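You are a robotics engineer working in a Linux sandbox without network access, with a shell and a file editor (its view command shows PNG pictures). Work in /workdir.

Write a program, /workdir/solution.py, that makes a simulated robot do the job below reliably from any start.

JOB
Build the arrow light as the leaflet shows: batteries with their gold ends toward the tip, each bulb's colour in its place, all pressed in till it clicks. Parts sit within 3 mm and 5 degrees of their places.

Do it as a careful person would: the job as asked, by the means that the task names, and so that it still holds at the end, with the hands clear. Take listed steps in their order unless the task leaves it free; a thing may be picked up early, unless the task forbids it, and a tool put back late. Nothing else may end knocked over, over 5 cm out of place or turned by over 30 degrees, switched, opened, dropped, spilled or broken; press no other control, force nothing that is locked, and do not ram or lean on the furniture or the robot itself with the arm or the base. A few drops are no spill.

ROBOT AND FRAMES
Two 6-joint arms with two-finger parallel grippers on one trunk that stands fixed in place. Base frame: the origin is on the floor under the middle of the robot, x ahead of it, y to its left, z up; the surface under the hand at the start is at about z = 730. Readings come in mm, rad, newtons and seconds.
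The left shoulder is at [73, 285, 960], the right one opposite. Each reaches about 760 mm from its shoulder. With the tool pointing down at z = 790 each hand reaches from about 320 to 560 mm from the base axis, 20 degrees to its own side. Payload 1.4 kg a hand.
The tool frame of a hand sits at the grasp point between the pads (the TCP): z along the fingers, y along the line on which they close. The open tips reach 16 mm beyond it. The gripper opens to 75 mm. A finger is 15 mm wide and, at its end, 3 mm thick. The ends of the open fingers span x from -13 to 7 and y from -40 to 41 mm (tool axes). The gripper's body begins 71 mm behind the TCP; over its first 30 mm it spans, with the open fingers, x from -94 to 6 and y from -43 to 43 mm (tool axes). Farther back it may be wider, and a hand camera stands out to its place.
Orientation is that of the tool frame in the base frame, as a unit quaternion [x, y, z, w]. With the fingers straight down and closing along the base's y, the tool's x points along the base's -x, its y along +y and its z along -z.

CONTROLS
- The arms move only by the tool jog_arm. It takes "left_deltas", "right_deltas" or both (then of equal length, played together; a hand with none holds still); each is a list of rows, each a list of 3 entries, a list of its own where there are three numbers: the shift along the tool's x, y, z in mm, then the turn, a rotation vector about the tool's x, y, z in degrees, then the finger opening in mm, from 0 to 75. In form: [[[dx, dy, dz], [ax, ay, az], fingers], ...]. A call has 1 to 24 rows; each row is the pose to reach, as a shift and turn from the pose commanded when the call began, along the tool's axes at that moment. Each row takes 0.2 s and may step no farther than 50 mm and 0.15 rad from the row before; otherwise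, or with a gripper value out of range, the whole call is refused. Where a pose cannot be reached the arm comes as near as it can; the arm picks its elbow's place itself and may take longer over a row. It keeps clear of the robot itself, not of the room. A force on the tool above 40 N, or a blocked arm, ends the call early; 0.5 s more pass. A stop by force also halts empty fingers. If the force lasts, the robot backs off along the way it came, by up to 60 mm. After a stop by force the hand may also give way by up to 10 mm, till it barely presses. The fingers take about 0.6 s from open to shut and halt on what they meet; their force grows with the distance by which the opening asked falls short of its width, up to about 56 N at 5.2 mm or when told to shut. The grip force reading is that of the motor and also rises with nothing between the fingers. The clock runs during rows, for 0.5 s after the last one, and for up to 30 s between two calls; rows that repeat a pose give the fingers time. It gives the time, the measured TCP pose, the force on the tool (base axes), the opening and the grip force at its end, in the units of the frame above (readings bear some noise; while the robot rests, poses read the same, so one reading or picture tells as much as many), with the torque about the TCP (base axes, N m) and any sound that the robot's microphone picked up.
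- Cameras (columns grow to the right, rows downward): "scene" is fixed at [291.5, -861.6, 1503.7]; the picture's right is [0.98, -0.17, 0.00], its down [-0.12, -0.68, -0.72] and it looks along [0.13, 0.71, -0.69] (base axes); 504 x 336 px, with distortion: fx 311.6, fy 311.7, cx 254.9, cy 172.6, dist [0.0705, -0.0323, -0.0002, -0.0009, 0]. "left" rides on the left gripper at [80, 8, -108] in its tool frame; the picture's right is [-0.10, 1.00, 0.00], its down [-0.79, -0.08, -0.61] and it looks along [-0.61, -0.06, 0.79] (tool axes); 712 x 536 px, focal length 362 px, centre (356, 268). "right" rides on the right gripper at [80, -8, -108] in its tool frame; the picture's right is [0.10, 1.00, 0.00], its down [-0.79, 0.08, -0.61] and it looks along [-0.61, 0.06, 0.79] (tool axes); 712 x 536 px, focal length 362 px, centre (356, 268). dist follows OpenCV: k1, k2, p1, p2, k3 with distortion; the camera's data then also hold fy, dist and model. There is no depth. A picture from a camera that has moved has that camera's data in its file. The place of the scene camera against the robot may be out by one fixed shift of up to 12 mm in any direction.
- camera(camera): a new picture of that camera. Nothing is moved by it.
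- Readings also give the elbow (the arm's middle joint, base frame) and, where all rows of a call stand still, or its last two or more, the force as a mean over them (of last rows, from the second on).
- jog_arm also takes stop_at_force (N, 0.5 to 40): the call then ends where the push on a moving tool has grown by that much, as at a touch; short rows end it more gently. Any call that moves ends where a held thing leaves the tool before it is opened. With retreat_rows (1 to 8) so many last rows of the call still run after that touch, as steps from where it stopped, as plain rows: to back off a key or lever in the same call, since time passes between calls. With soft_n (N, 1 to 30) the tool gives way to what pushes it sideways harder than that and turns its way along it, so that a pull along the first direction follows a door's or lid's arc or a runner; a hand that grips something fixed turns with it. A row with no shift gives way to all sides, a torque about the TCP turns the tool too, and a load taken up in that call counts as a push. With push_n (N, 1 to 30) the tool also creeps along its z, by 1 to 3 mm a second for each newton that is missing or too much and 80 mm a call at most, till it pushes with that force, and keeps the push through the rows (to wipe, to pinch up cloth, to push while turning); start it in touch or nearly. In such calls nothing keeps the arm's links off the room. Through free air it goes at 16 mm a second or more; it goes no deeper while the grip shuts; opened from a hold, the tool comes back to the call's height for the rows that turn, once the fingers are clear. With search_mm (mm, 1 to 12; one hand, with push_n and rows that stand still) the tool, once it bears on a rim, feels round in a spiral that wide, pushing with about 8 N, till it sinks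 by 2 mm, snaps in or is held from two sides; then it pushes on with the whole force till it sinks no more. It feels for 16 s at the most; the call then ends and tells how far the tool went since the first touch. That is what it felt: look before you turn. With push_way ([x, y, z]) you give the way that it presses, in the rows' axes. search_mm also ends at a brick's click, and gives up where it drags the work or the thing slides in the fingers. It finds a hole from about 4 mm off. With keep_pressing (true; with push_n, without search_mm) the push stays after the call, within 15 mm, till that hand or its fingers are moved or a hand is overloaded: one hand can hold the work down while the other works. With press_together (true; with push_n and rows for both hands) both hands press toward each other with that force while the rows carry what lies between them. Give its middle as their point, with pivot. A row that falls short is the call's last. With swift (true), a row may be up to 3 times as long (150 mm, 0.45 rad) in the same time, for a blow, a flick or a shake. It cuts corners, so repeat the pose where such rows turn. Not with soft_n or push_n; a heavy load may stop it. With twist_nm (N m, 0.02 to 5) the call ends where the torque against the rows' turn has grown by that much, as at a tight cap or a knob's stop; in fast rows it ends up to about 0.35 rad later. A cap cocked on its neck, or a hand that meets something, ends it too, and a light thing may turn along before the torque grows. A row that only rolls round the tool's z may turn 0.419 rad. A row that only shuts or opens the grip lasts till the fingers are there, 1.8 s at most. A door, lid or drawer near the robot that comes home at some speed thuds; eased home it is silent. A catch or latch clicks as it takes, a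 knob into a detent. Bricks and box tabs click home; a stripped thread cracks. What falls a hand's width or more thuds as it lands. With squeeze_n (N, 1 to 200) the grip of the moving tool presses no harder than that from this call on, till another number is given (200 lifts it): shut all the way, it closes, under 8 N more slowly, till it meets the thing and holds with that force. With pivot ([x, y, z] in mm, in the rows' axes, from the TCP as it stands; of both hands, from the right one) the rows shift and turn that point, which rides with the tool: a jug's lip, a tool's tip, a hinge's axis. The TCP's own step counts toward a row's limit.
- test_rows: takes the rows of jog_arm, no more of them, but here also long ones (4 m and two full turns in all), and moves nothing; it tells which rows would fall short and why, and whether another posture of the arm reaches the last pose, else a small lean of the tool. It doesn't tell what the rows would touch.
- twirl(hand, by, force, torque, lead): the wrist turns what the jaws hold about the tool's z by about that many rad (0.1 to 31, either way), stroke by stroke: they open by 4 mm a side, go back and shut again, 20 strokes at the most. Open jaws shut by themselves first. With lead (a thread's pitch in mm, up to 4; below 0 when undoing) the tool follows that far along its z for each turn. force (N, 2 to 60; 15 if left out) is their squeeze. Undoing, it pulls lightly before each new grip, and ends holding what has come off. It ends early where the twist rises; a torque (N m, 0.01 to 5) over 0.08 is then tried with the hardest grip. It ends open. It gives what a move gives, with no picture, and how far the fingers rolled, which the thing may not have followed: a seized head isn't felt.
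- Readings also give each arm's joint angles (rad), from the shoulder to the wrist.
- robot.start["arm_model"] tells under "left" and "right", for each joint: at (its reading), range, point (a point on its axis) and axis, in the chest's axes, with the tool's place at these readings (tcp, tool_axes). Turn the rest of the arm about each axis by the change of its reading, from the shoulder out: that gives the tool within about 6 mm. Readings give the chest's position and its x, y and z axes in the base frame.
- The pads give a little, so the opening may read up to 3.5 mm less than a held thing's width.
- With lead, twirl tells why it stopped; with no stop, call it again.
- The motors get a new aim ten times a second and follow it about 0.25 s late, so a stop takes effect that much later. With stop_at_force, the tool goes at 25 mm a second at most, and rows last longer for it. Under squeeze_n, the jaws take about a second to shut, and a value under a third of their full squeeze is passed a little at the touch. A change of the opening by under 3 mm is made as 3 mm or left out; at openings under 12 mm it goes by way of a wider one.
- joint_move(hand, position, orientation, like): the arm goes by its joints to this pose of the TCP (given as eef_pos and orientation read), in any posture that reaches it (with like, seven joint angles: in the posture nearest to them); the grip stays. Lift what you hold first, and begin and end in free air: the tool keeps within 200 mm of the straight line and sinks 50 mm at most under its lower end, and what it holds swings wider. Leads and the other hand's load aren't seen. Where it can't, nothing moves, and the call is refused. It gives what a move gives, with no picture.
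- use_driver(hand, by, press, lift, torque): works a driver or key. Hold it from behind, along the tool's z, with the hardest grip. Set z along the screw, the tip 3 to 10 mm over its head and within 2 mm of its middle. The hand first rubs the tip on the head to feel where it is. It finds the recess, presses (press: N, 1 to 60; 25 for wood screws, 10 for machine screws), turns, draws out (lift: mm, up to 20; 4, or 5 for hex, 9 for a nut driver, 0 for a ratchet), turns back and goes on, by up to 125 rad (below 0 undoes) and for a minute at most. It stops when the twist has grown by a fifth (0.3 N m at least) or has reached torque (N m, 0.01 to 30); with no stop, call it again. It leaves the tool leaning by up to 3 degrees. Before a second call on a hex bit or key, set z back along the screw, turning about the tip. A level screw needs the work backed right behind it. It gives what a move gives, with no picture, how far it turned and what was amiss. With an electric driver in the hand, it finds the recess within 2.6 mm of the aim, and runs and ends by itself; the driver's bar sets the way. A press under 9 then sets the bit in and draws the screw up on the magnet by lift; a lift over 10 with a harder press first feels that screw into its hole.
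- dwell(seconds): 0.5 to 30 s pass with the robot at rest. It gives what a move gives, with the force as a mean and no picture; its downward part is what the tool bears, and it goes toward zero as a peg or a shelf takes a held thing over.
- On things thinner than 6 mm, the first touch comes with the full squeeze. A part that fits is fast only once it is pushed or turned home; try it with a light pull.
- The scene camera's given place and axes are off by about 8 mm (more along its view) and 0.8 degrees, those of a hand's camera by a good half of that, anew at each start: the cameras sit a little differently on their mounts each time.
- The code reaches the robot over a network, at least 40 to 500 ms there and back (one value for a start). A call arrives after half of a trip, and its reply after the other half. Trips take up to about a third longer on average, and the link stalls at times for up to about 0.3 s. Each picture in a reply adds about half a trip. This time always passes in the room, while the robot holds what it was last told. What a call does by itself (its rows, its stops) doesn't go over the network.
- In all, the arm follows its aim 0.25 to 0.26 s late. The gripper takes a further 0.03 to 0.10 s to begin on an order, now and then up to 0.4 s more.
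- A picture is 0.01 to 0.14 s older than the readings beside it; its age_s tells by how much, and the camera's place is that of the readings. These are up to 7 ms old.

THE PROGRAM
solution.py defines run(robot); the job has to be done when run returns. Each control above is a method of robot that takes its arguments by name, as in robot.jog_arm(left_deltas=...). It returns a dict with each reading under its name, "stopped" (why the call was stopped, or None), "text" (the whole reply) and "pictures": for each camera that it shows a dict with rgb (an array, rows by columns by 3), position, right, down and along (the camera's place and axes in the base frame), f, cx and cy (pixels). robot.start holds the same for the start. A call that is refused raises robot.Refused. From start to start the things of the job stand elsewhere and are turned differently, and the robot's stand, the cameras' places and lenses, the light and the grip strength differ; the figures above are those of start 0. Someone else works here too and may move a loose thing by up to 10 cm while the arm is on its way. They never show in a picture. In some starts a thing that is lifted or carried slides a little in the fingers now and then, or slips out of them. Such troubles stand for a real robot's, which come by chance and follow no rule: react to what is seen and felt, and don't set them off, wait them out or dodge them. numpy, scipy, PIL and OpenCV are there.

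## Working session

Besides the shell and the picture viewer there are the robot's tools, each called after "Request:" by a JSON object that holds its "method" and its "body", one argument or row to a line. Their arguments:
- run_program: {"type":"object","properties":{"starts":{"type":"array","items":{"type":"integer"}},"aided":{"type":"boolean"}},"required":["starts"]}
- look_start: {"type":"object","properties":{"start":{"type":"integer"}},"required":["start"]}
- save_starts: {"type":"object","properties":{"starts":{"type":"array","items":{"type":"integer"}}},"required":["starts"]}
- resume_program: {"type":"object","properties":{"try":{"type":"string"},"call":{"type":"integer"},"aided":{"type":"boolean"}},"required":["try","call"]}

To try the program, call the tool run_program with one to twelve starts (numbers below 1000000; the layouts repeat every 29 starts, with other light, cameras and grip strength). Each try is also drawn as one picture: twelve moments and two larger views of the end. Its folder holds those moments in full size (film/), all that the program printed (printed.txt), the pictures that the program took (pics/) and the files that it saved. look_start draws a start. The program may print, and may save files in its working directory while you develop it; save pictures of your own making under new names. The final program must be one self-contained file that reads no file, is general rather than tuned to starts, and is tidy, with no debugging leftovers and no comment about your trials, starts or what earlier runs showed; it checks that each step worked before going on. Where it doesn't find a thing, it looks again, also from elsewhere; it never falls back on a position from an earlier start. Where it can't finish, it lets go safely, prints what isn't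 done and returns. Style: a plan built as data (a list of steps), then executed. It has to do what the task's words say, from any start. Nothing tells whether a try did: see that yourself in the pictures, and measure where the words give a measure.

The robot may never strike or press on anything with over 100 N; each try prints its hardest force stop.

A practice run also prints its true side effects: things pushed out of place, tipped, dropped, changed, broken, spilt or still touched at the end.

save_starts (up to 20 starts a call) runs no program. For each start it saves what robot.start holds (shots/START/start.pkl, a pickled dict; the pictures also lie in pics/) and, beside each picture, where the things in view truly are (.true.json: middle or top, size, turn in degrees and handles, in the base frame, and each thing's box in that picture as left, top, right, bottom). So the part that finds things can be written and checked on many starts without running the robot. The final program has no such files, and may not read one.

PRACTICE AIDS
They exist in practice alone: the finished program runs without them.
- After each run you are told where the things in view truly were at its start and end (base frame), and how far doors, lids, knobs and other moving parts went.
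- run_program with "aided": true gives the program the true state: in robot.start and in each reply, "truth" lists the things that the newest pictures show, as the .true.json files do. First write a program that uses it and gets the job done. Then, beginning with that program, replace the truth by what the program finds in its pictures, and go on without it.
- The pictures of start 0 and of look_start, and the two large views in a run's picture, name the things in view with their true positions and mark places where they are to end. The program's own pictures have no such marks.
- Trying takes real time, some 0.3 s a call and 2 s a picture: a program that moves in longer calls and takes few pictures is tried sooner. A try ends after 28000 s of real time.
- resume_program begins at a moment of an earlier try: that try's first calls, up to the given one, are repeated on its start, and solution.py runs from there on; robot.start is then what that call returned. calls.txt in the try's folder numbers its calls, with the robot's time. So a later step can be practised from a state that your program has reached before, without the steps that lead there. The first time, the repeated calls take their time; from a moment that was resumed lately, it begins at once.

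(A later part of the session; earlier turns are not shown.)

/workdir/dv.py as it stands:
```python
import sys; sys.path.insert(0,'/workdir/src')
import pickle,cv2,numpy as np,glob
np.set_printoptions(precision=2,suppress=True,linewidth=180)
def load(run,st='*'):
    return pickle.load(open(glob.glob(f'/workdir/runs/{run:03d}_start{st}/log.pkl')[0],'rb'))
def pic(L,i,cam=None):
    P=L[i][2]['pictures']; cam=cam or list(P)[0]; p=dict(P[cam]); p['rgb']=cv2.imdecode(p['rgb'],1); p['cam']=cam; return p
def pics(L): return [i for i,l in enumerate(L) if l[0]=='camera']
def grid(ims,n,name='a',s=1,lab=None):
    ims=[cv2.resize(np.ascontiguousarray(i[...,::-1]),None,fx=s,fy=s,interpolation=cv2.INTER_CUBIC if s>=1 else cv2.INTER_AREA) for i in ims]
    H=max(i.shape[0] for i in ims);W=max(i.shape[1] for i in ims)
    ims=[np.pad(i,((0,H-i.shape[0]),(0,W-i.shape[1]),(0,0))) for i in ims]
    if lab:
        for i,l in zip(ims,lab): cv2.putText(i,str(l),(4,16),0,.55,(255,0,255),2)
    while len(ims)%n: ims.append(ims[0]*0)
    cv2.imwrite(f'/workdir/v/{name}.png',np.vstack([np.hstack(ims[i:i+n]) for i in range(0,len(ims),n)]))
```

```bash
cd /workdir && cat exp4.py && python3 -c "
from dv import *
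L=load(8)
for i,l in enumerate(L):
    if l[0]=='note': print(i,'NOTE',str(l[1])[:150]); continue
    t=l[2].get('text','')
    ls=[x for x in t.split('\n') if not any(x.startswith(p) for p in ('clock','left_','right_','chest'))]
    print(i,l[0],len(l[1].get('right_deltas',[])),' | '.join(ls)[:330])
    if i>75: break
"
```

```text
def run(robot):
    np.set_printoptions(precision=1,suppress=True,linewidth=160)
    robot=Log(robot); rng=np.random.default_rng(2); cal=Calibration(); a=Arm(robot,'right',cal); a.sync()
    print(a.reply['text'][-200:])
    def show(tag,T):
        print(tag,(a.pose[:3,3]-T[:3,3]),(a.q-a.joints(T))*1000,(a.aim-a.q)*1000)
    for k in range(7):
        T=pose(down(rng.uniform(-30,80),rng.uniform(0,25)),[300,-120,800]+rng.uniform(-1,1,3)*[50,60,0])
        up=lambda h:pose(T[:3,:3],T[:3,3]+[0,0,h])
        a.follow(a.line(up(60),40),0)
        a.follow(a.line(up(15),10));show('down15',up(15))
        a.play([a.aim]*3);show('  hold',up(15))
        a.follow(a.line(up(5),3));show('down5',up(5))
        T[:3,3]+=np.r_[rng.uniform(-2,2,2),0]
        a.follow(a.line(up(2),1));show('side',up(2))
        a.follow(a.line(up(2),1));show('side',up(2))
        q=a.joints(up(2));sg=np.array([1,1,1,-1,1,1])
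        a.play([q+a.lead(sg*(-1)**i)*f for i,f in enumerate(np.linspace(1.7,.9,12))]+[q]*2);show('dither',up(2))
    # press on the table
    a.grip(0,200)
    T=pose(down(30,0),[300,-150,765]);a.follow(a.line(T,20))
    T[2,3]=735;a.follow(a.line(T,3));print('touch',a.pose[:3,3],a.force);q=a.q
    for F in (0,5,10,15,20,25,30,35):
        print(a.play([q+a.load([0,0,-F])]*4));print(F,a.pose[:3,3],(a.q-q)*1000,a.force,a.reply['right_wrist_torque'],(a.aim-a.q)*1000)
    print(a.reply['text'])
    a.play([q]*2);T[2,3]=800;a.follow(a.line(T,20));show('up',T)
    robot.save()
0 start 0 
1 joint_move 0 
2 jog_arm 10 right joints allow a turn about the tool's z of: [1.571, -2.618]
3 jog_arm 7 right joints allow a turn about the tool's z of: [1.571, -2.618]
4 jog_arm 3 right joints allow a turn about the tool's z of: [1.571, -2.618]
5 jog_arm 6 right joints allow a turn about the tool's z of: [1.571, -2.618]
6 jog_arm 7 right joints allow a turn about the tool's z of: [1.571, -2.618]
7 jog_arm 5 right joints allow a turn about the tool's z of: [1.571, -2.618]
8 jog_arm 14 right joints allow a turn about the tool's z of: [1.571, -2.618]
9 jog_arm 4 right joints allow a turn about the tool's z of: [1.047, -0.349]
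10 jog_arm 7 right joints allow a turn about the tool's z of: [1.047, -0.698]
11 jog_arm 3 right joints allow a turn about the tool's z of: [1.047, -0.698]
12 jog_arm 6 right joints allow a turn about the tool's z of: [1.047, -0.698]
13 jog_arm 6 right joints allow a turn about the tool's z of: [1.047, -0.698]
14 jog_arm 4 right joints allow a turn about the tool's z of: [1.047, -0.698]
15 jog_arm 14 right joints allow a turn about the tool's z of: [1.047, -0.698]
16 jog_arm 8 right hand out of reach, approached as far as the arm can: row 8 (row 8: the arm would meet the other arm; short by 6.0 mm and 0.07 rad) | right joints allow a turn about the tool's z of: [1.745, 0.0]
17 jog_arm 6 right joints allow a turn about the tool's z of: [1.745, 0.0]
18 jog_arm 3 right joints allow a turn about the tool's z of: [1.745, 0.0]
19 jog_arm 8 right joints allow a turn about the tool's z of: [1.745, -0.175]
20 jog_arm 19 right joints allow a turn about the tool's z of: [1.745, -0.175]
21 jog_arm 20 right joints allow a turn about the tool's z of: [1.745, -0.175]
22 jog_arm 1 right joints allow a turn about the tool's z of: [1.745, -0.175]
23 jog_arm 14 right joints allow a turn about the tool's z of: [1.745, -0.175]
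24 jog_arm 2 right joints allow a turn about the tool's z of: [1.92, -2.269]
25 jog_arm 7 right joints allow a turn about the tool's z of: [1.92, -2.269]
26 jog_arm 3 right joints allow a turn about the tool's z of: [1.92, -2.269]
27 jog_arm 8 right joints allow a turn about the tool's z of: [1.92, -2.269]
28 jog_arm 20 right joints allow a turn about the tool's z of: [1.92, -2.269]
29 jog_arm 20 right joints allow a turn about the tool's z of: [1.92, -2.269]
30 jog_arm 1 right joints allow a turn about the tool's z of: [1.92, -2.269]
31 jog_arm 14 right joints allow a turn about the tool's z of: [1.92, -2.269]
32 jog_arm 10 right hand out of reach, approached as far as the arm can: row 4 (row 4: the arm would meet the other arm; short by 4.0 mm and 0.035 rad) | right joints allow a turn about the tool's z of: [1.396, 0.0]
33 jog_arm 14 right joints allow a turn about the tool's z of: [1.396, -0.349]
34 jog_arm 3 right joints allow a turn about the tool's z of: [1.396, -0.349]
35 jog_arm 20 right joints allow a turn about the tool's z of: [1.745, -2.443]
36 jog_arm 16 right joints allow a turn about the tool's z of: [1.396, -0.698]
37 jog_arm 20 right joints allow a turn about the tool's z of: [1.92, -2.269]
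38 jog_arm 20 right joints allow a turn about the tool's z of: [1.745, -2.443]
39 jog_arm 20 right joints allow a turn about the tool's z of: [1.745, -1.222]
40 jog_arm 20 right joints allow a turn about the tool's z of: [1.571, -0.698]
41 jog_arm 15 right joints allow a turn about the tool's z of: [1.396, -0.349]
42 jog_arm 20 right joints allow a turn about the tool's z of: [1.92, -2.269]
43 jog_arm 20 right joints allow a turn about the tool's z of: [1.745, -2.443]
44 jog_arm 20 right joints allow a turn about the tool's z of: [1.745, -1.222]
45 jog_arm 20 right joints allow a turn about the tool's z of: [1.571, -0.698]
46 jog_arm 18 right joints allow a turn about the tool's z of: [1.396, -0.349]
47 jog_arm 14 right joints allow a turn about the tool's z of: [1.396, -0.698]
48 jog_arm 6 right hand out of reach, approached as far as the arm can: row 6 (row 6: the arm would meet the other arm; short by 19.0 mm and 0.035 rad) | right joints allow a turn about the tool's z of: [2.094, 0.0]
49 jog_arm 13 right joints allow a turn about the tool's z of: [2.094, -0.524]
50 jog_arm 3 right joints allow a turn about the tool's z of: [2.094, -0.524]
51 jog_arm 20 right joints allow a turn about the tool's z of: [2.443, -1.745] | stops so far: 1, the hardest at 42 N | stopped in row 6 (right hand): the force on the tool passed its limit at 42 N (the readings are from after the stop); the commanded pose is now the measured one
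52 jog_arm 20 right joints allow a turn about the tool's z of: [2.269, -1.92] | stops so far: 1, the hardest at 42 N
53 jog_arm 20 right joints allow a turn about the tool's z of: [2.094, -0.175] | stops so far: 1, the hardest at 42 N
54 jog_arm 20 right joints allow a turn about the tool's z of: [2.094, 0.0] | stops so far: 1, the hardest at 42 N
55 jog_arm 20 right hand out of reach, approached as far as the arm can: row 11 (row 11: the arm would meet the other arm; short by 4.0 mm and 0.035 rad) | right joints allow a turn about the tool's z of: [2.094, 0.0] | stops so far: 1, the hardest at 42 N
56 jog_arm 20 right hand out of reach, approached as far as the arm can: row 6 (row 6: the arm would meet the other arm; short by 3.0 mm and 0.035 rad) | right joints allow a turn about the tool's z of: [2.094, 0.0] | stops so far: 1, the hardest at 42 N
57 jog_arm 20 right hand out of reach, approached as far as the arm can: row 6 (row 6: the arm would meet the other arm; short by 4.0 mm and 0.035 rad) | right joints allow a turn about the tool's z of: [2.094, 0.0] | stops so far: 1, the hardest at 42 N
58 jog_arm 20 right hand out of reach, approached as far as the arm can: row 5 (row 5: the arm would meet the other arm; short by 3.0 mm and 0.017 rad) | right joints allow a turn about the tool's z of: [2.094, 0.0] | stops so far: 1, the hardest at 42 N
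59 jog_arm 3 right joints allow a turn about the tool's z of: [2.094, 0.0] | stops so far: 1, the hardest at 42 N
60 jog_arm 20 right joints allow a turn about the tool's z of: [2.269, -1.92] | stops so far: 1, the hardest at 42 N
61 jog_arm 20 right joints allow a turn about the tool's z of: [2.269, -0.349] | stops so far: 1, the hardest at 42 N
62 jog_arm 20 right joints allow a turn about the tool's z of: [2.094, -0.175] | stops so far: 1, the hardest at 42 N
63 jog_arm 19 right joints allow a turn about the tool's z of: [2.094, 0.0] | stops so far: 1, the hardest at 42 N
64 jog_arm 14 right joints allow a turn about the tool's z of: [2.094, 0.0] | stops so far: 1, the hardest at 42 N
65 jog_arm 8 right joints allow a turn about the tool's z of: [3.142, -1.047] | stops so far: 1, the hardest at 42 N
66 jog_arm 11 right joints allow a turn about the tool's z of: [3.142, -1.047] | stops so far: 1, the hardest at 42 N
67 jog_arm 3 right joints allow a turn about the tool's z of: [3.142, -1.047] | stops so far: 1, the hardest at 42 N
68 jog_arm 20 right joints allow a turn about the tool's z of: [3.316, -1.047] | stops so far: 1, the hardest at 42 N
69 jog_arm 9 right joints allow a turn about the tool's z of: [3.142, -1.047] | stops so far: 1, the hardest at 42 N
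70 jog_arm 20 right joints allow a turn about the tool's z of: [3.491, -0.698] | stops so far: 1, the hardest at 42 N
71 jog_arm 20 right joints allow a turn about the tool's z of: [3.316, -0.873] | stops so far: 1, the hardest at 42 N
72 jog_arm 20 right joints allow a turn about the tool's z of: [3.142, -1.047] | stops so far: 1, the hardest at 42 N
73 jog_arm 20 right joints allow a turn about the tool's z of: [3.142, -1.047] | stops so far: 1, the hardest at 42 N
74 jog_arm 1 right joints allow a turn about the tool's z of: [3.142, -1.047] | stops so far: 1, the hardest at 42 N
75 jog_arm 20 right joints allow a turn about the tool's z of: [3.491, -0.698] | stops so far: 1, the hardest at 42 N
76 jog_arm 20 right joints allow a turn about the tool's z of: [3.316, -0.873] | stops so far: 1, the hardest at 42 N
```

View /workdir/start0/pics/000_scene.png

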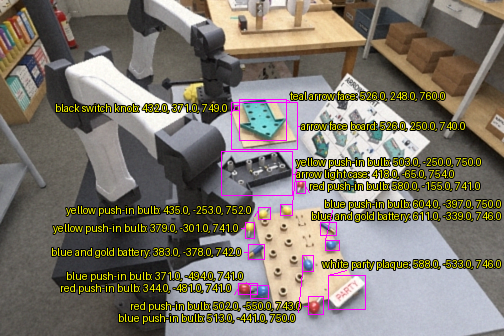

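```bash
cd /workdir && python3 -c "
from dv import *
L=load(6);I=pics(L);print(len(I))
grid([pic(L,i)['rgb'] for i in I[:20]],5,'a',.5,I[:20])
L=load(7,5);I=pics(L);print(len(I))
grid([pic(L,i)['rgb'] for i in I[::4]],5,'b',.5,I[::4])
"; cat exp3.py; cat shots/0/pics/000_scene.true.json | head -c 1500
```

```text
27
74
CAM={'left':np.array([80,8,-108.]),'right':np.array([80,-8,-108.])}
def run(robot):
    robot=Log(robot); rng=np.random.default_rng(1)
    def jm(h,p,R):
        try: robot.joint_move(hand=h,position=list(map(float,p)),orientation=Rot.from_matrix(R).as_quat().tolist()); return True
        except robot.Refused as e: print('refused',h,p,e)
    tr={t['name']:t for t in robot.start['truth']}
    case=np.array(tr['arrow light case']['centre']); face=np.array(tr['teal arrow face']['centre']); board=np.array([500,face[1]-660,740])
    for h,targets in (('left',[case,face]),('right',[case,board])):
        s=SIDE[h]
        jm(h,[300,220*s,850],down(0,0))
        for o in (75,60,45,30,15,0,75):
            robot.jog_arm(**{h+'_deltas':[[[0,0,0],[0,0,0],o]]*4})
            robot.camera(camera=h)
        n=0
        while n<30:
            t=targets[n%2]+rng.uniform(-1,1,3)*[50,50,0]
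            az=np.degrees(np.arctan2(t[1]-300*s,t[0]-60))
            R=rz(az)@ry(-rng.uniform(-10,35))@rx(rng.uniform(-15,15))@down(rng.uniform(-110,110)); a=np.radians(25)
            p=t-R@[-np.sin(a),0,np.cos(a)]*rng.uniform(220,340)-R@CAM[h]
            q=ik(h,pose(R,p))
            if q is None or (q<LIM[:,0]+.1).any() or (q>LIM[:,1]-.1).any() or p[2]<850 or (p+R@CAM[h])[2]<870 or (p+R@[-94,0,-71])[2]<850 or p[0]>580 or (p+R@CAM[h])[0]>600: continue
            if jm(h,p,R):
                robot.jog_arm(**{h+'_deltas':[[(rng.uniform(-1,1,3)*12).tolist(),(rng.uniform(-1,1,3)*4).tolist(),75]]*3}); robot.camera(camera=h); n+=1
        jm(h,[250,450*s,950],down())
    robot.save()
{"time_s": 0.0, "things": [{"name": "arrow light case", "centre": [418.0, -65.0, 754.0], "size": [285.0, 200.0, 48.0], "yaw": -168.0, "tilt": 0, "foot_top_z": [730.0, 778.0], "box": [221, 151, 292, 195]}, {"name": "teal arrow face", "centre": [526.0, 248.0, 760.0], "size": [285.0, 200.0, 18.0], "yaw": -87.0, "tilt": 0, "foot_top_z": [751.0, 769.0], "box": [239, 99, 286, 140]}, {"name": "white party plaque", "centre": [588.0, -533.0, 746.0], "size": [104.0, 28.0, 14.0], "yaw": 26.0, "tilt": 0, "foot_top_z": [739.0, 753.0], "box": [328, 275, 365, 309]}, {"name": "black switch knob", "centre": [432.0, 371.0, 749.0], "size": [22.0, 22.0, 20.0], "yaw": -87.0, "tilt": 0, "foot_top_z": [739.0, 759.0], "box": [234, 105, 239, 110]}, {"name": "blue and gold battery", "centre": [611.0, -339.0, 746.0], "size": [50.0, 14.0, 14.0], "yaw": -54.0, "tilt": 0, "foot_top_z": [739.0, 753.0], "box": [320, 222, 336, 235]}, {"name": "blue and gold battery", "centre": [383.0, -378.0, 742.0], "size": [50.0, 14.0, 14.0], "yaw": -156.0, "tilt": 15, "foot_top_z": [729.0, 756.0], "box": [248, 244, 264, 259]}, {"name": "red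 push-in bulb", "centre": [502.0, -550.0, 743.0], "size": [26.0, 26.0, 47.0], "yaw": -61.0, "tilt": 95, "foot_top_z": [723.0, 763.0], "box": [308, 296, 323, 314]}, {"name": "yellow push-in bulb", "centre": [435.0, -253.0, 752.0], "size": [26.0, 26.0, 47.0], "yaw": -40.0, "tilt": 90, "foot_top_z": [739.0, 765.0], "box": [258, 207, 270, 219]}, {"name": "blue push-in bulb", "centre": [371.
```

View /workdir/v/a.png

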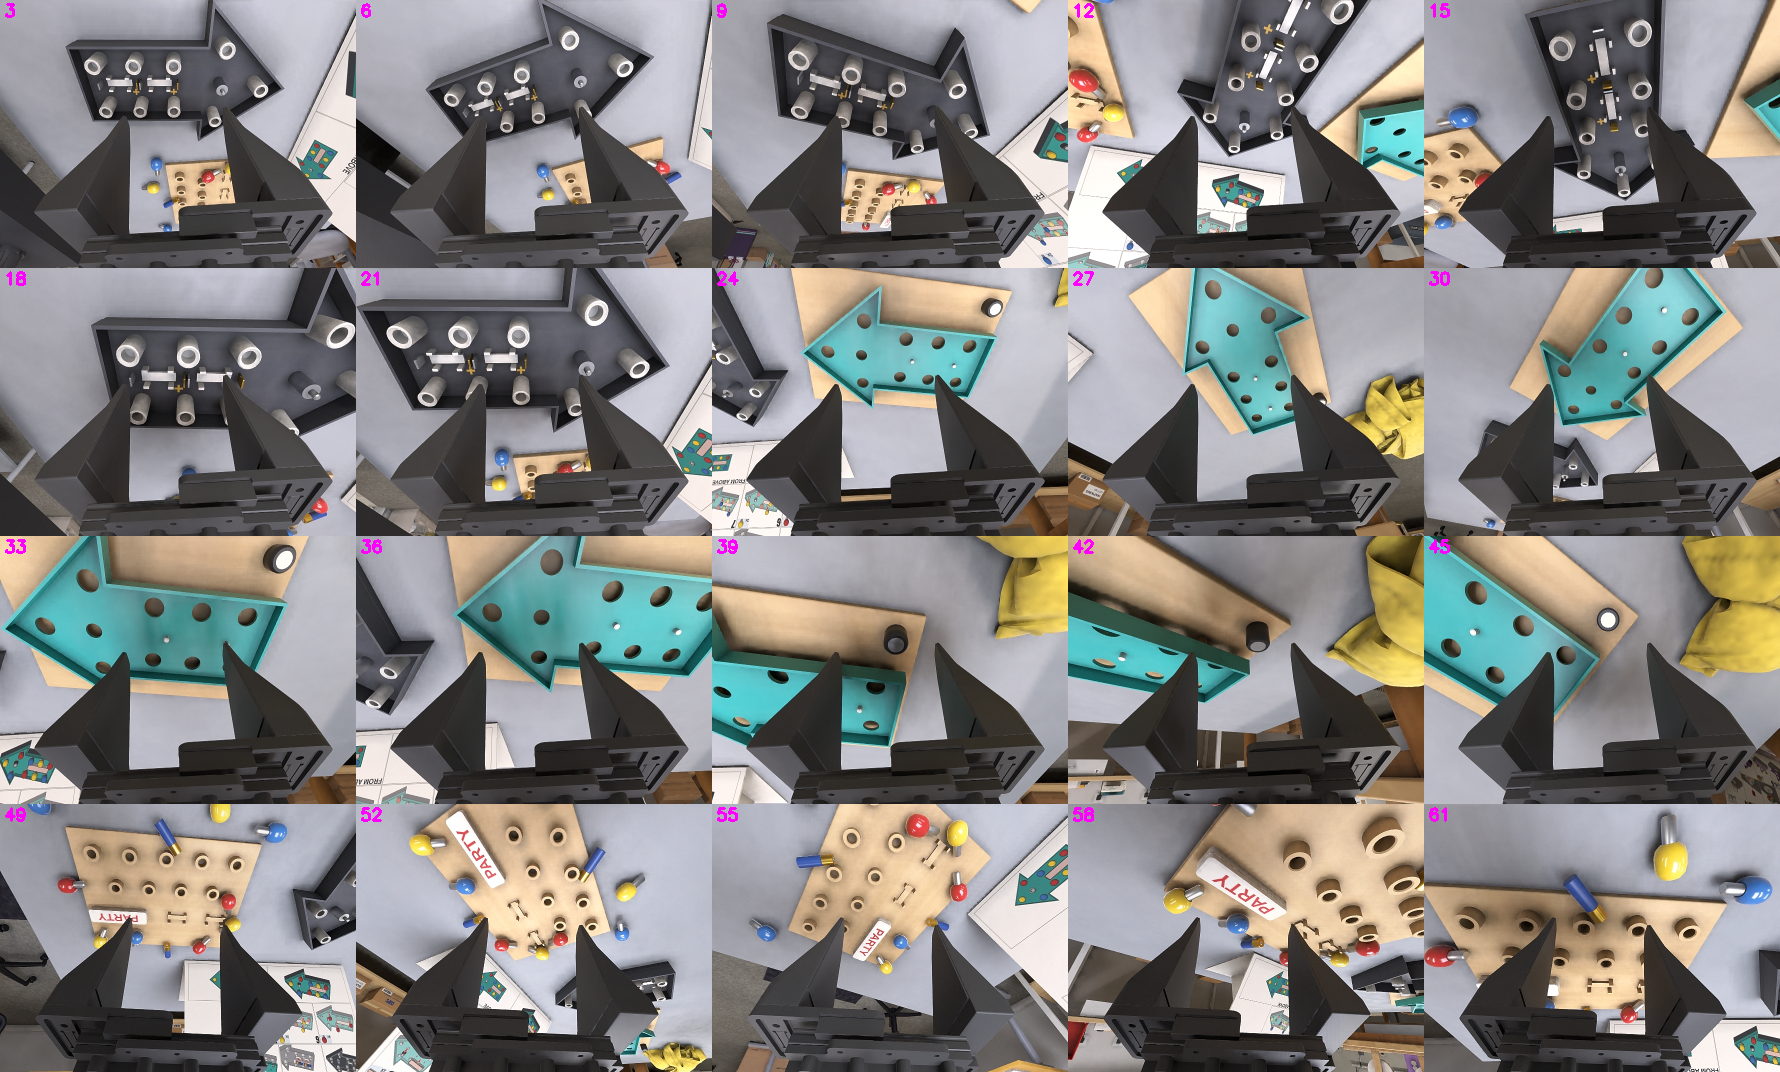

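View /workdir/v/b.png

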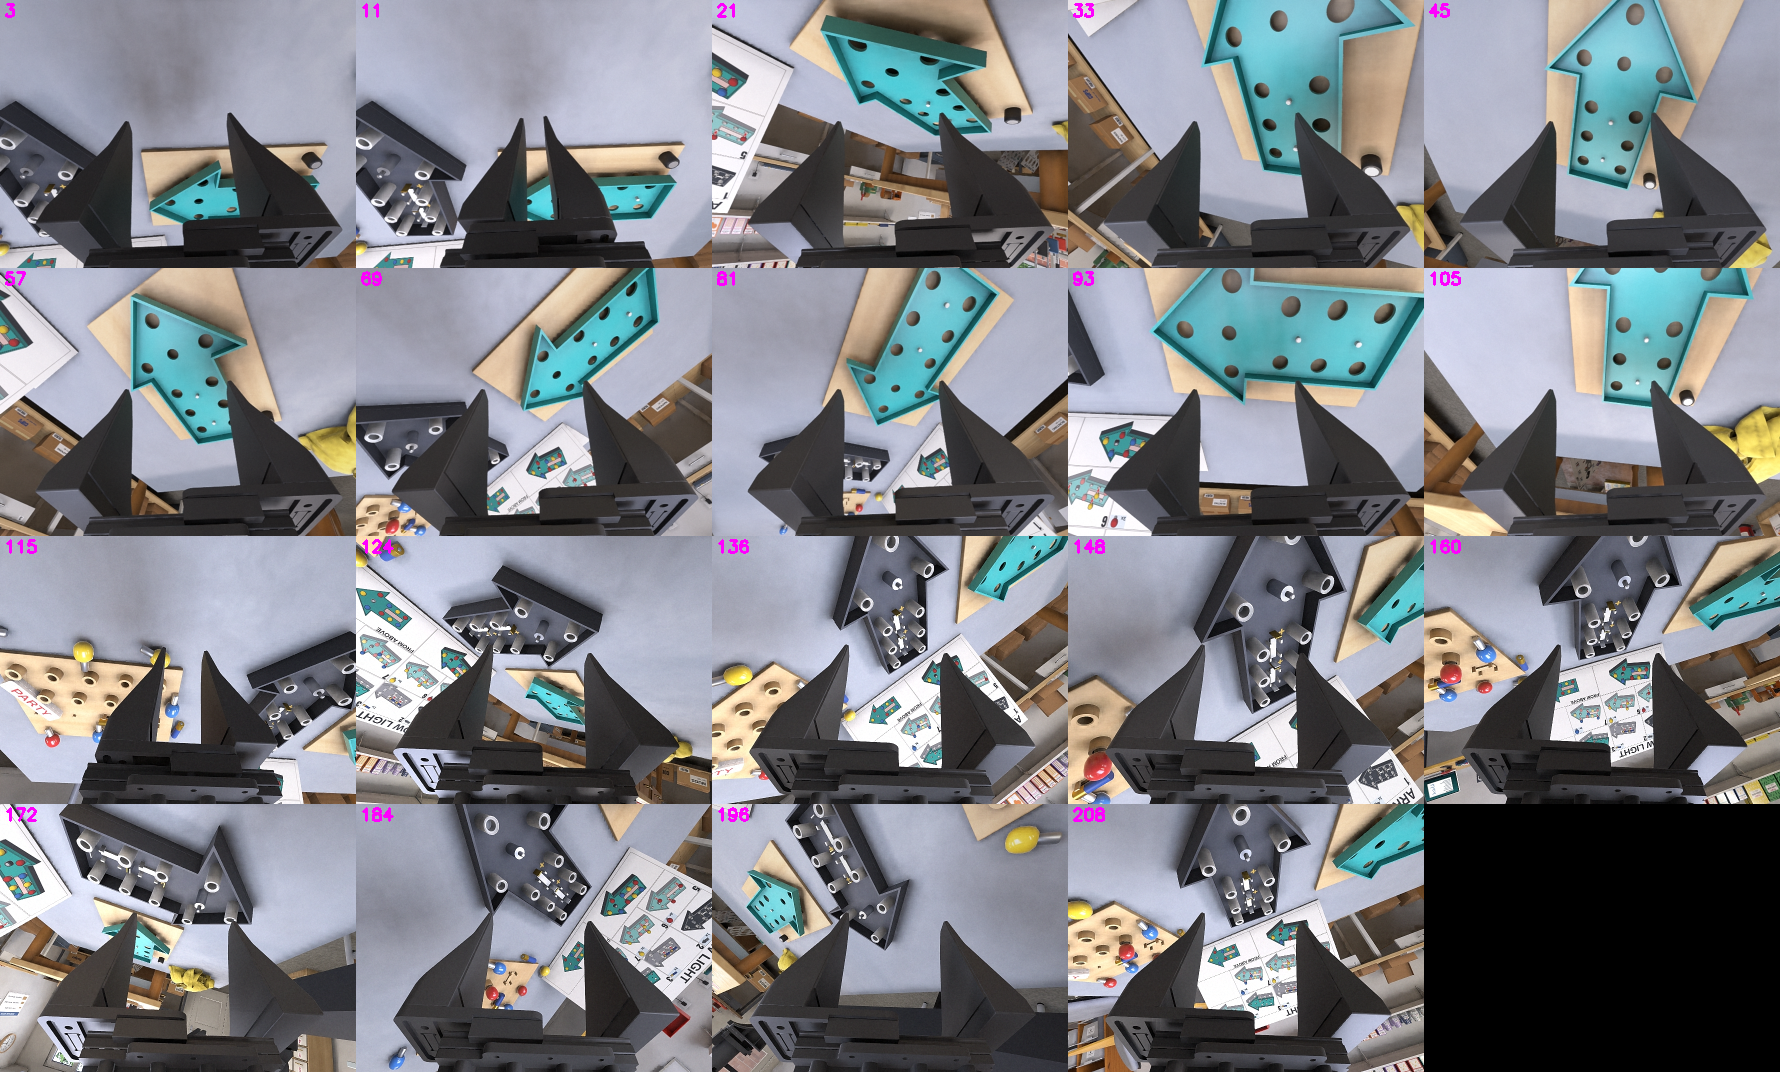

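```bash
cd /workdir && python3 -c "
from dv import *
L=load(6);I=pics(L);print(I)
grid([pic(L,i)['rgb'][:330] for i in I[-8:]],2,'a',1.35,I[-8:])
for t in L[0][2]['truth']: print(t['name'],t['centre'],t['yaw'],t['tilt'])
"
```

```text
[3, 6, 9, 12, 15, 18, 21, 24, 27, 30, 33, 36, 39, 42, 45, 49, 52, 55, 58, 61, 64, 67, 70, 73, 76, 79, 82]
arrow light case [450.0, -10.0, 754.0] -4.0 0
teal arrow face [469.0, 283.0, 760.0] -101.0 0
white party plaque [540.0, -430.0, 746.0] -90.0 0
black switch knob [408.0, 425.0, 749.0] -101.0 0
blue and gold battery [631.0, -335.0, 743.0] -175.0 15
blue and gold battery [402.0, -343.0, 746.0] 38.0 0
red push-in bulb [501.0, -229.0, 750.0] -27.0 75
yellow push-in bulb [550.0, -214.0, 750.0] -83.0 75
blue push-in bulb [364.0, -509.0, 741.0] -116.0 75
red push-in bulb [485.0, -501.0, 743.0] 3.0 96
yellow push-in bulb [596.0, -472.0, 750.0] 110.0 75
blue push-in bulb [597.0, -403.0, 750.0] -64.0 75
red push-in bulb [603.0, -260.0, 750.0] 93.0 75
yellow push-in bulb [355.0, -279.0, 741.0] 121.0 75
blue push-in bulb [383.0, -198.0, 743.0] 162.0 96
arrow face board [469.0, 285.0, 740.0] -101.0 0
```

View /workdir/v/a.png

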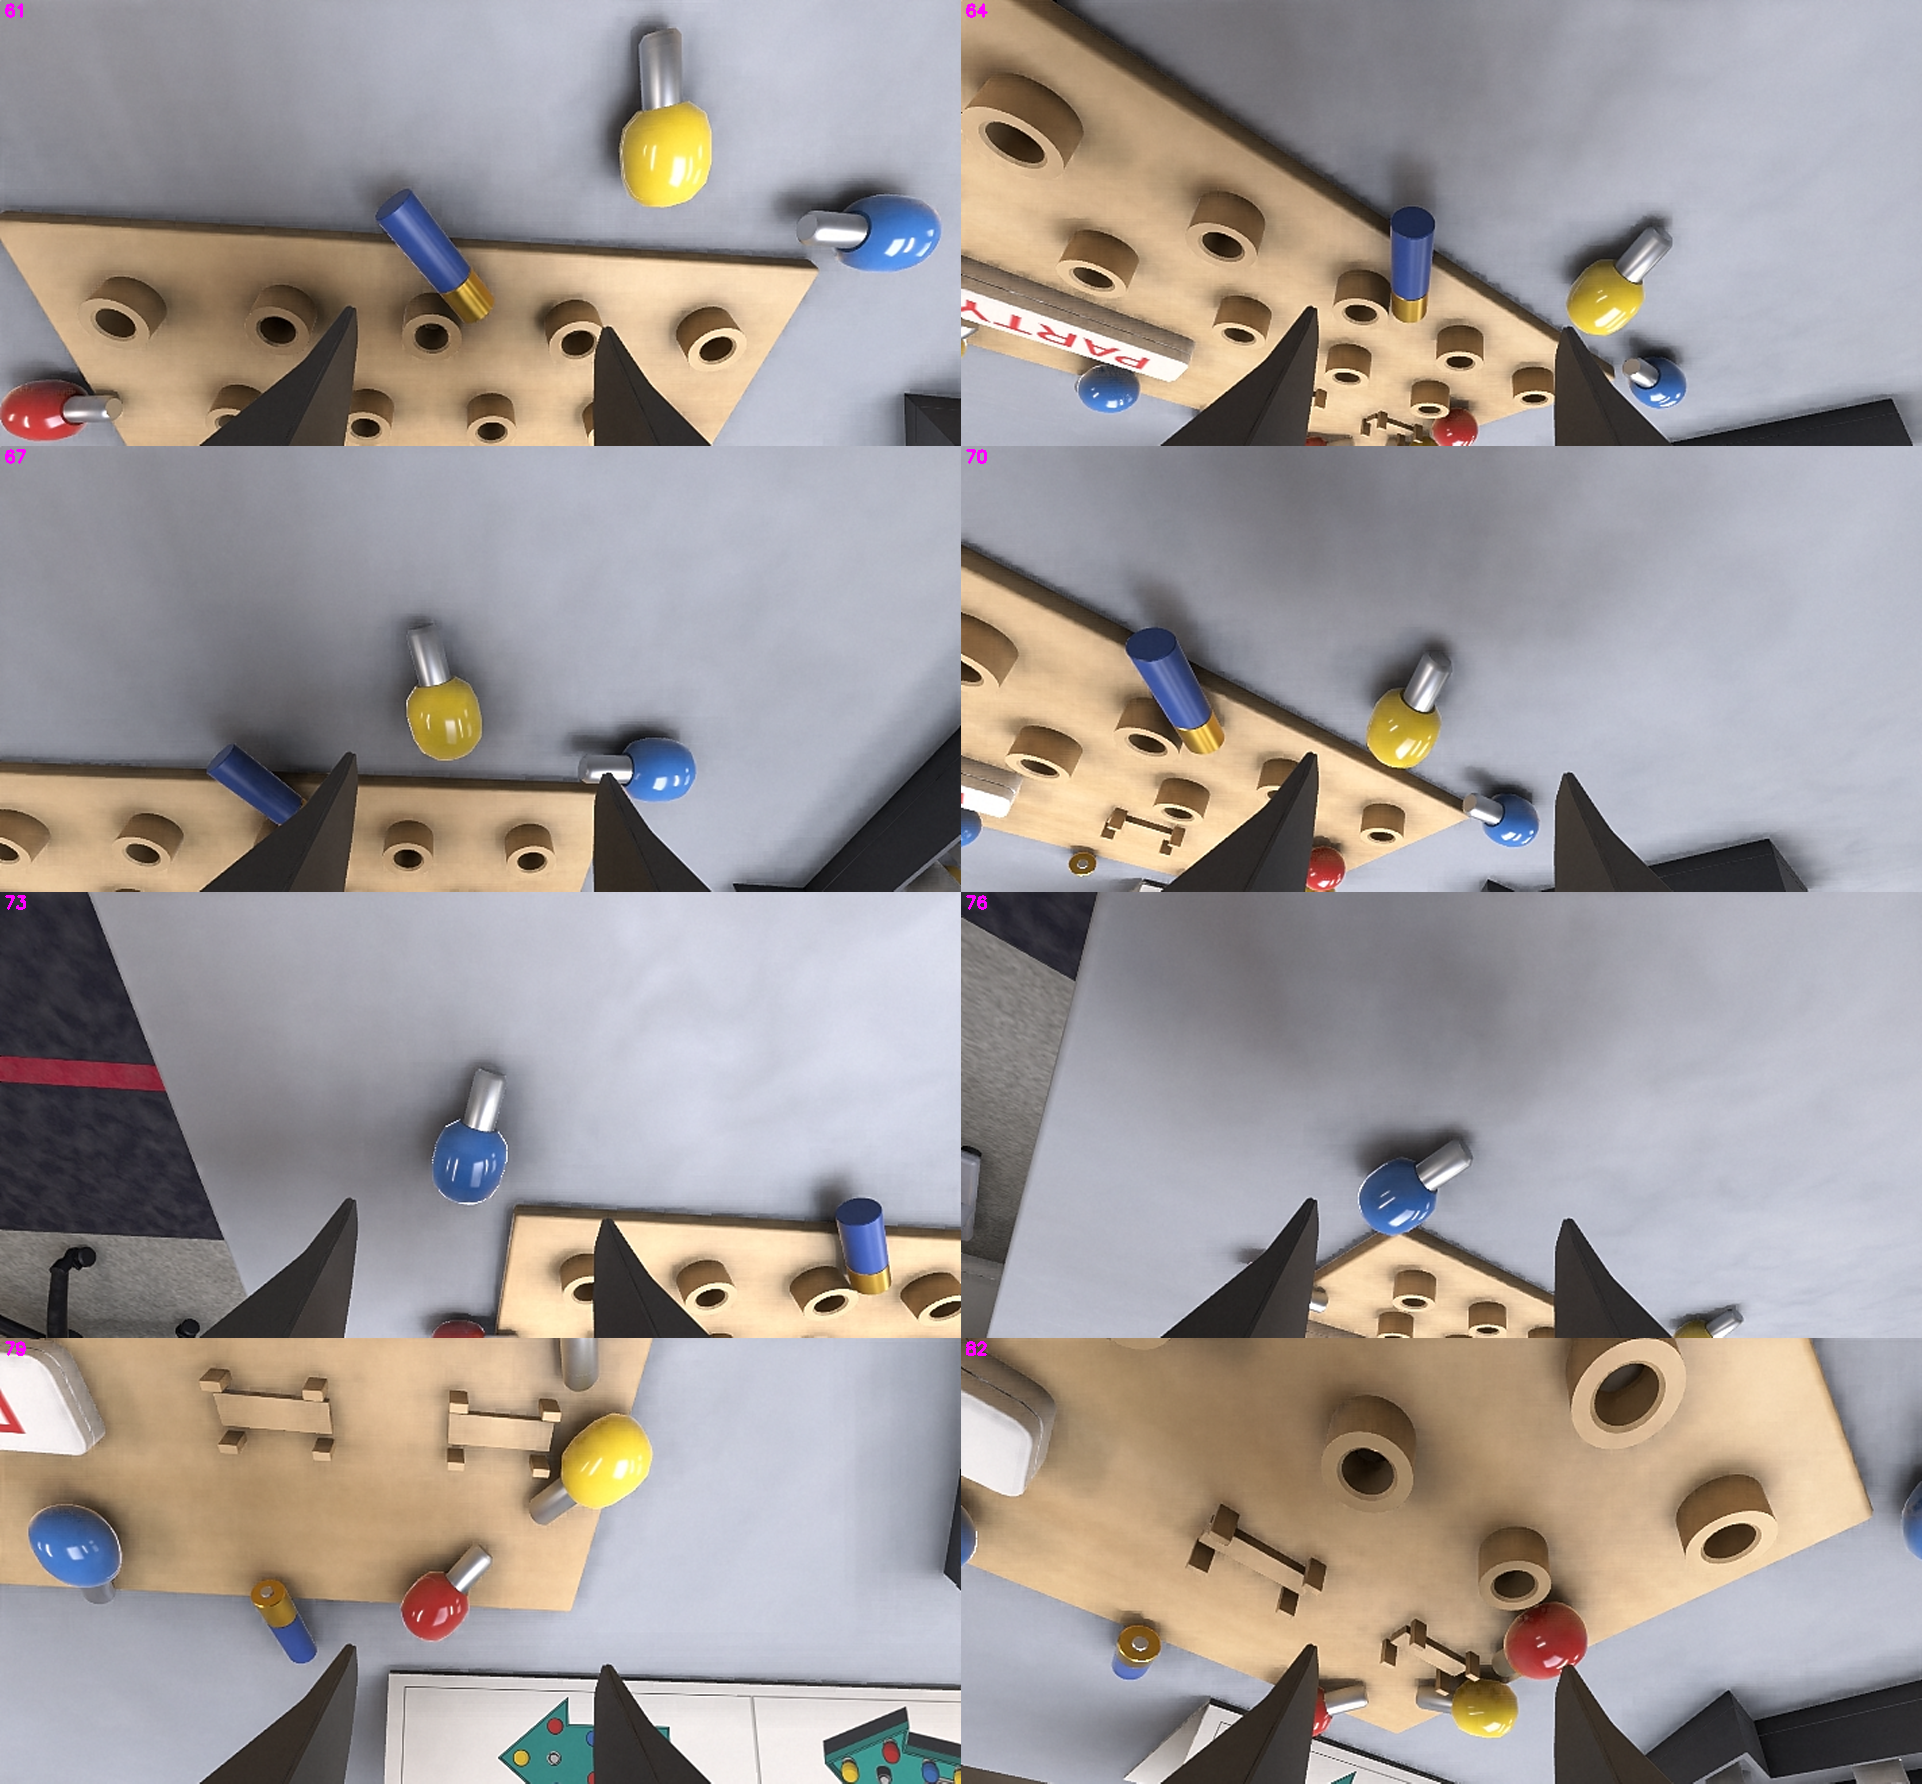

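```bash
cd /workdir && python3 -c "
from dv import *
ims=[];lab=[]
for s in range(29):
    d=pickle.load(open(f'shots/{s}/start.pkl','rb'))
    for c in ('left','right'):
        ims.append(d['pictures'][c]['rgb'][:400]);lab.append(s)
    print(s,np.median(ims[-2][20:100,250:450].reshape(-1,3),0),np.median(ims[-1][20:100,100:300].reshape(-1,3),0),d['left_eef_pos'],d['right_eef_pos']) if s%3==0 else 0
grid(ims[:56],8,'a',.33,lab)
"
```

```text
0 [166. 173. 191.] [146. 147. 159.] [275.4, 1.7, 952.8] [195.8, -524.7, 1006.8]
3 [172. 175. 193.] [36. 35. 43.] [311.1, 120.3, 950.7] [302.7, -551.6, 953.4]
6 [185. 197. 219.] [49. 48. 58.] [274.6, 28.6, 953.0] [260.4, -591.3, 952.6]
9 [165. 168. 181.] [46. 44. 53.] [272.9, 22.8, 952.8] [251.0, -593.2, 951.2]
12 [145. 147. 161.] [36. 35. 45.] [354.6, 178.6, 949.6] [327.6, -519.0, 950.6]
15 [153. 160. 174.] [149. 146. 155.] [265.1, 53.8, 954.4] [333.8, -214.2, 950.2]
18 [143. 147. 160.] [42. 40. 48.] [314.8, 118.9, 951.1] [300.3, -554.8, 953.5]
21 [172. 173. 188.] [48. 47. 55.] [272.7, 38.0, 952.0] [250.2, -594.5, 952.6]
24 [165. 174. 192.] [35. 35. 41.] [275.5, 18.2, 953.0] [223.1, -611.3, 952.3]
27 [144. 146. 157.] [51. 51. 59.] [309.5, 124.2, 950.0] [252.0, -471.3, 989.2]
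```

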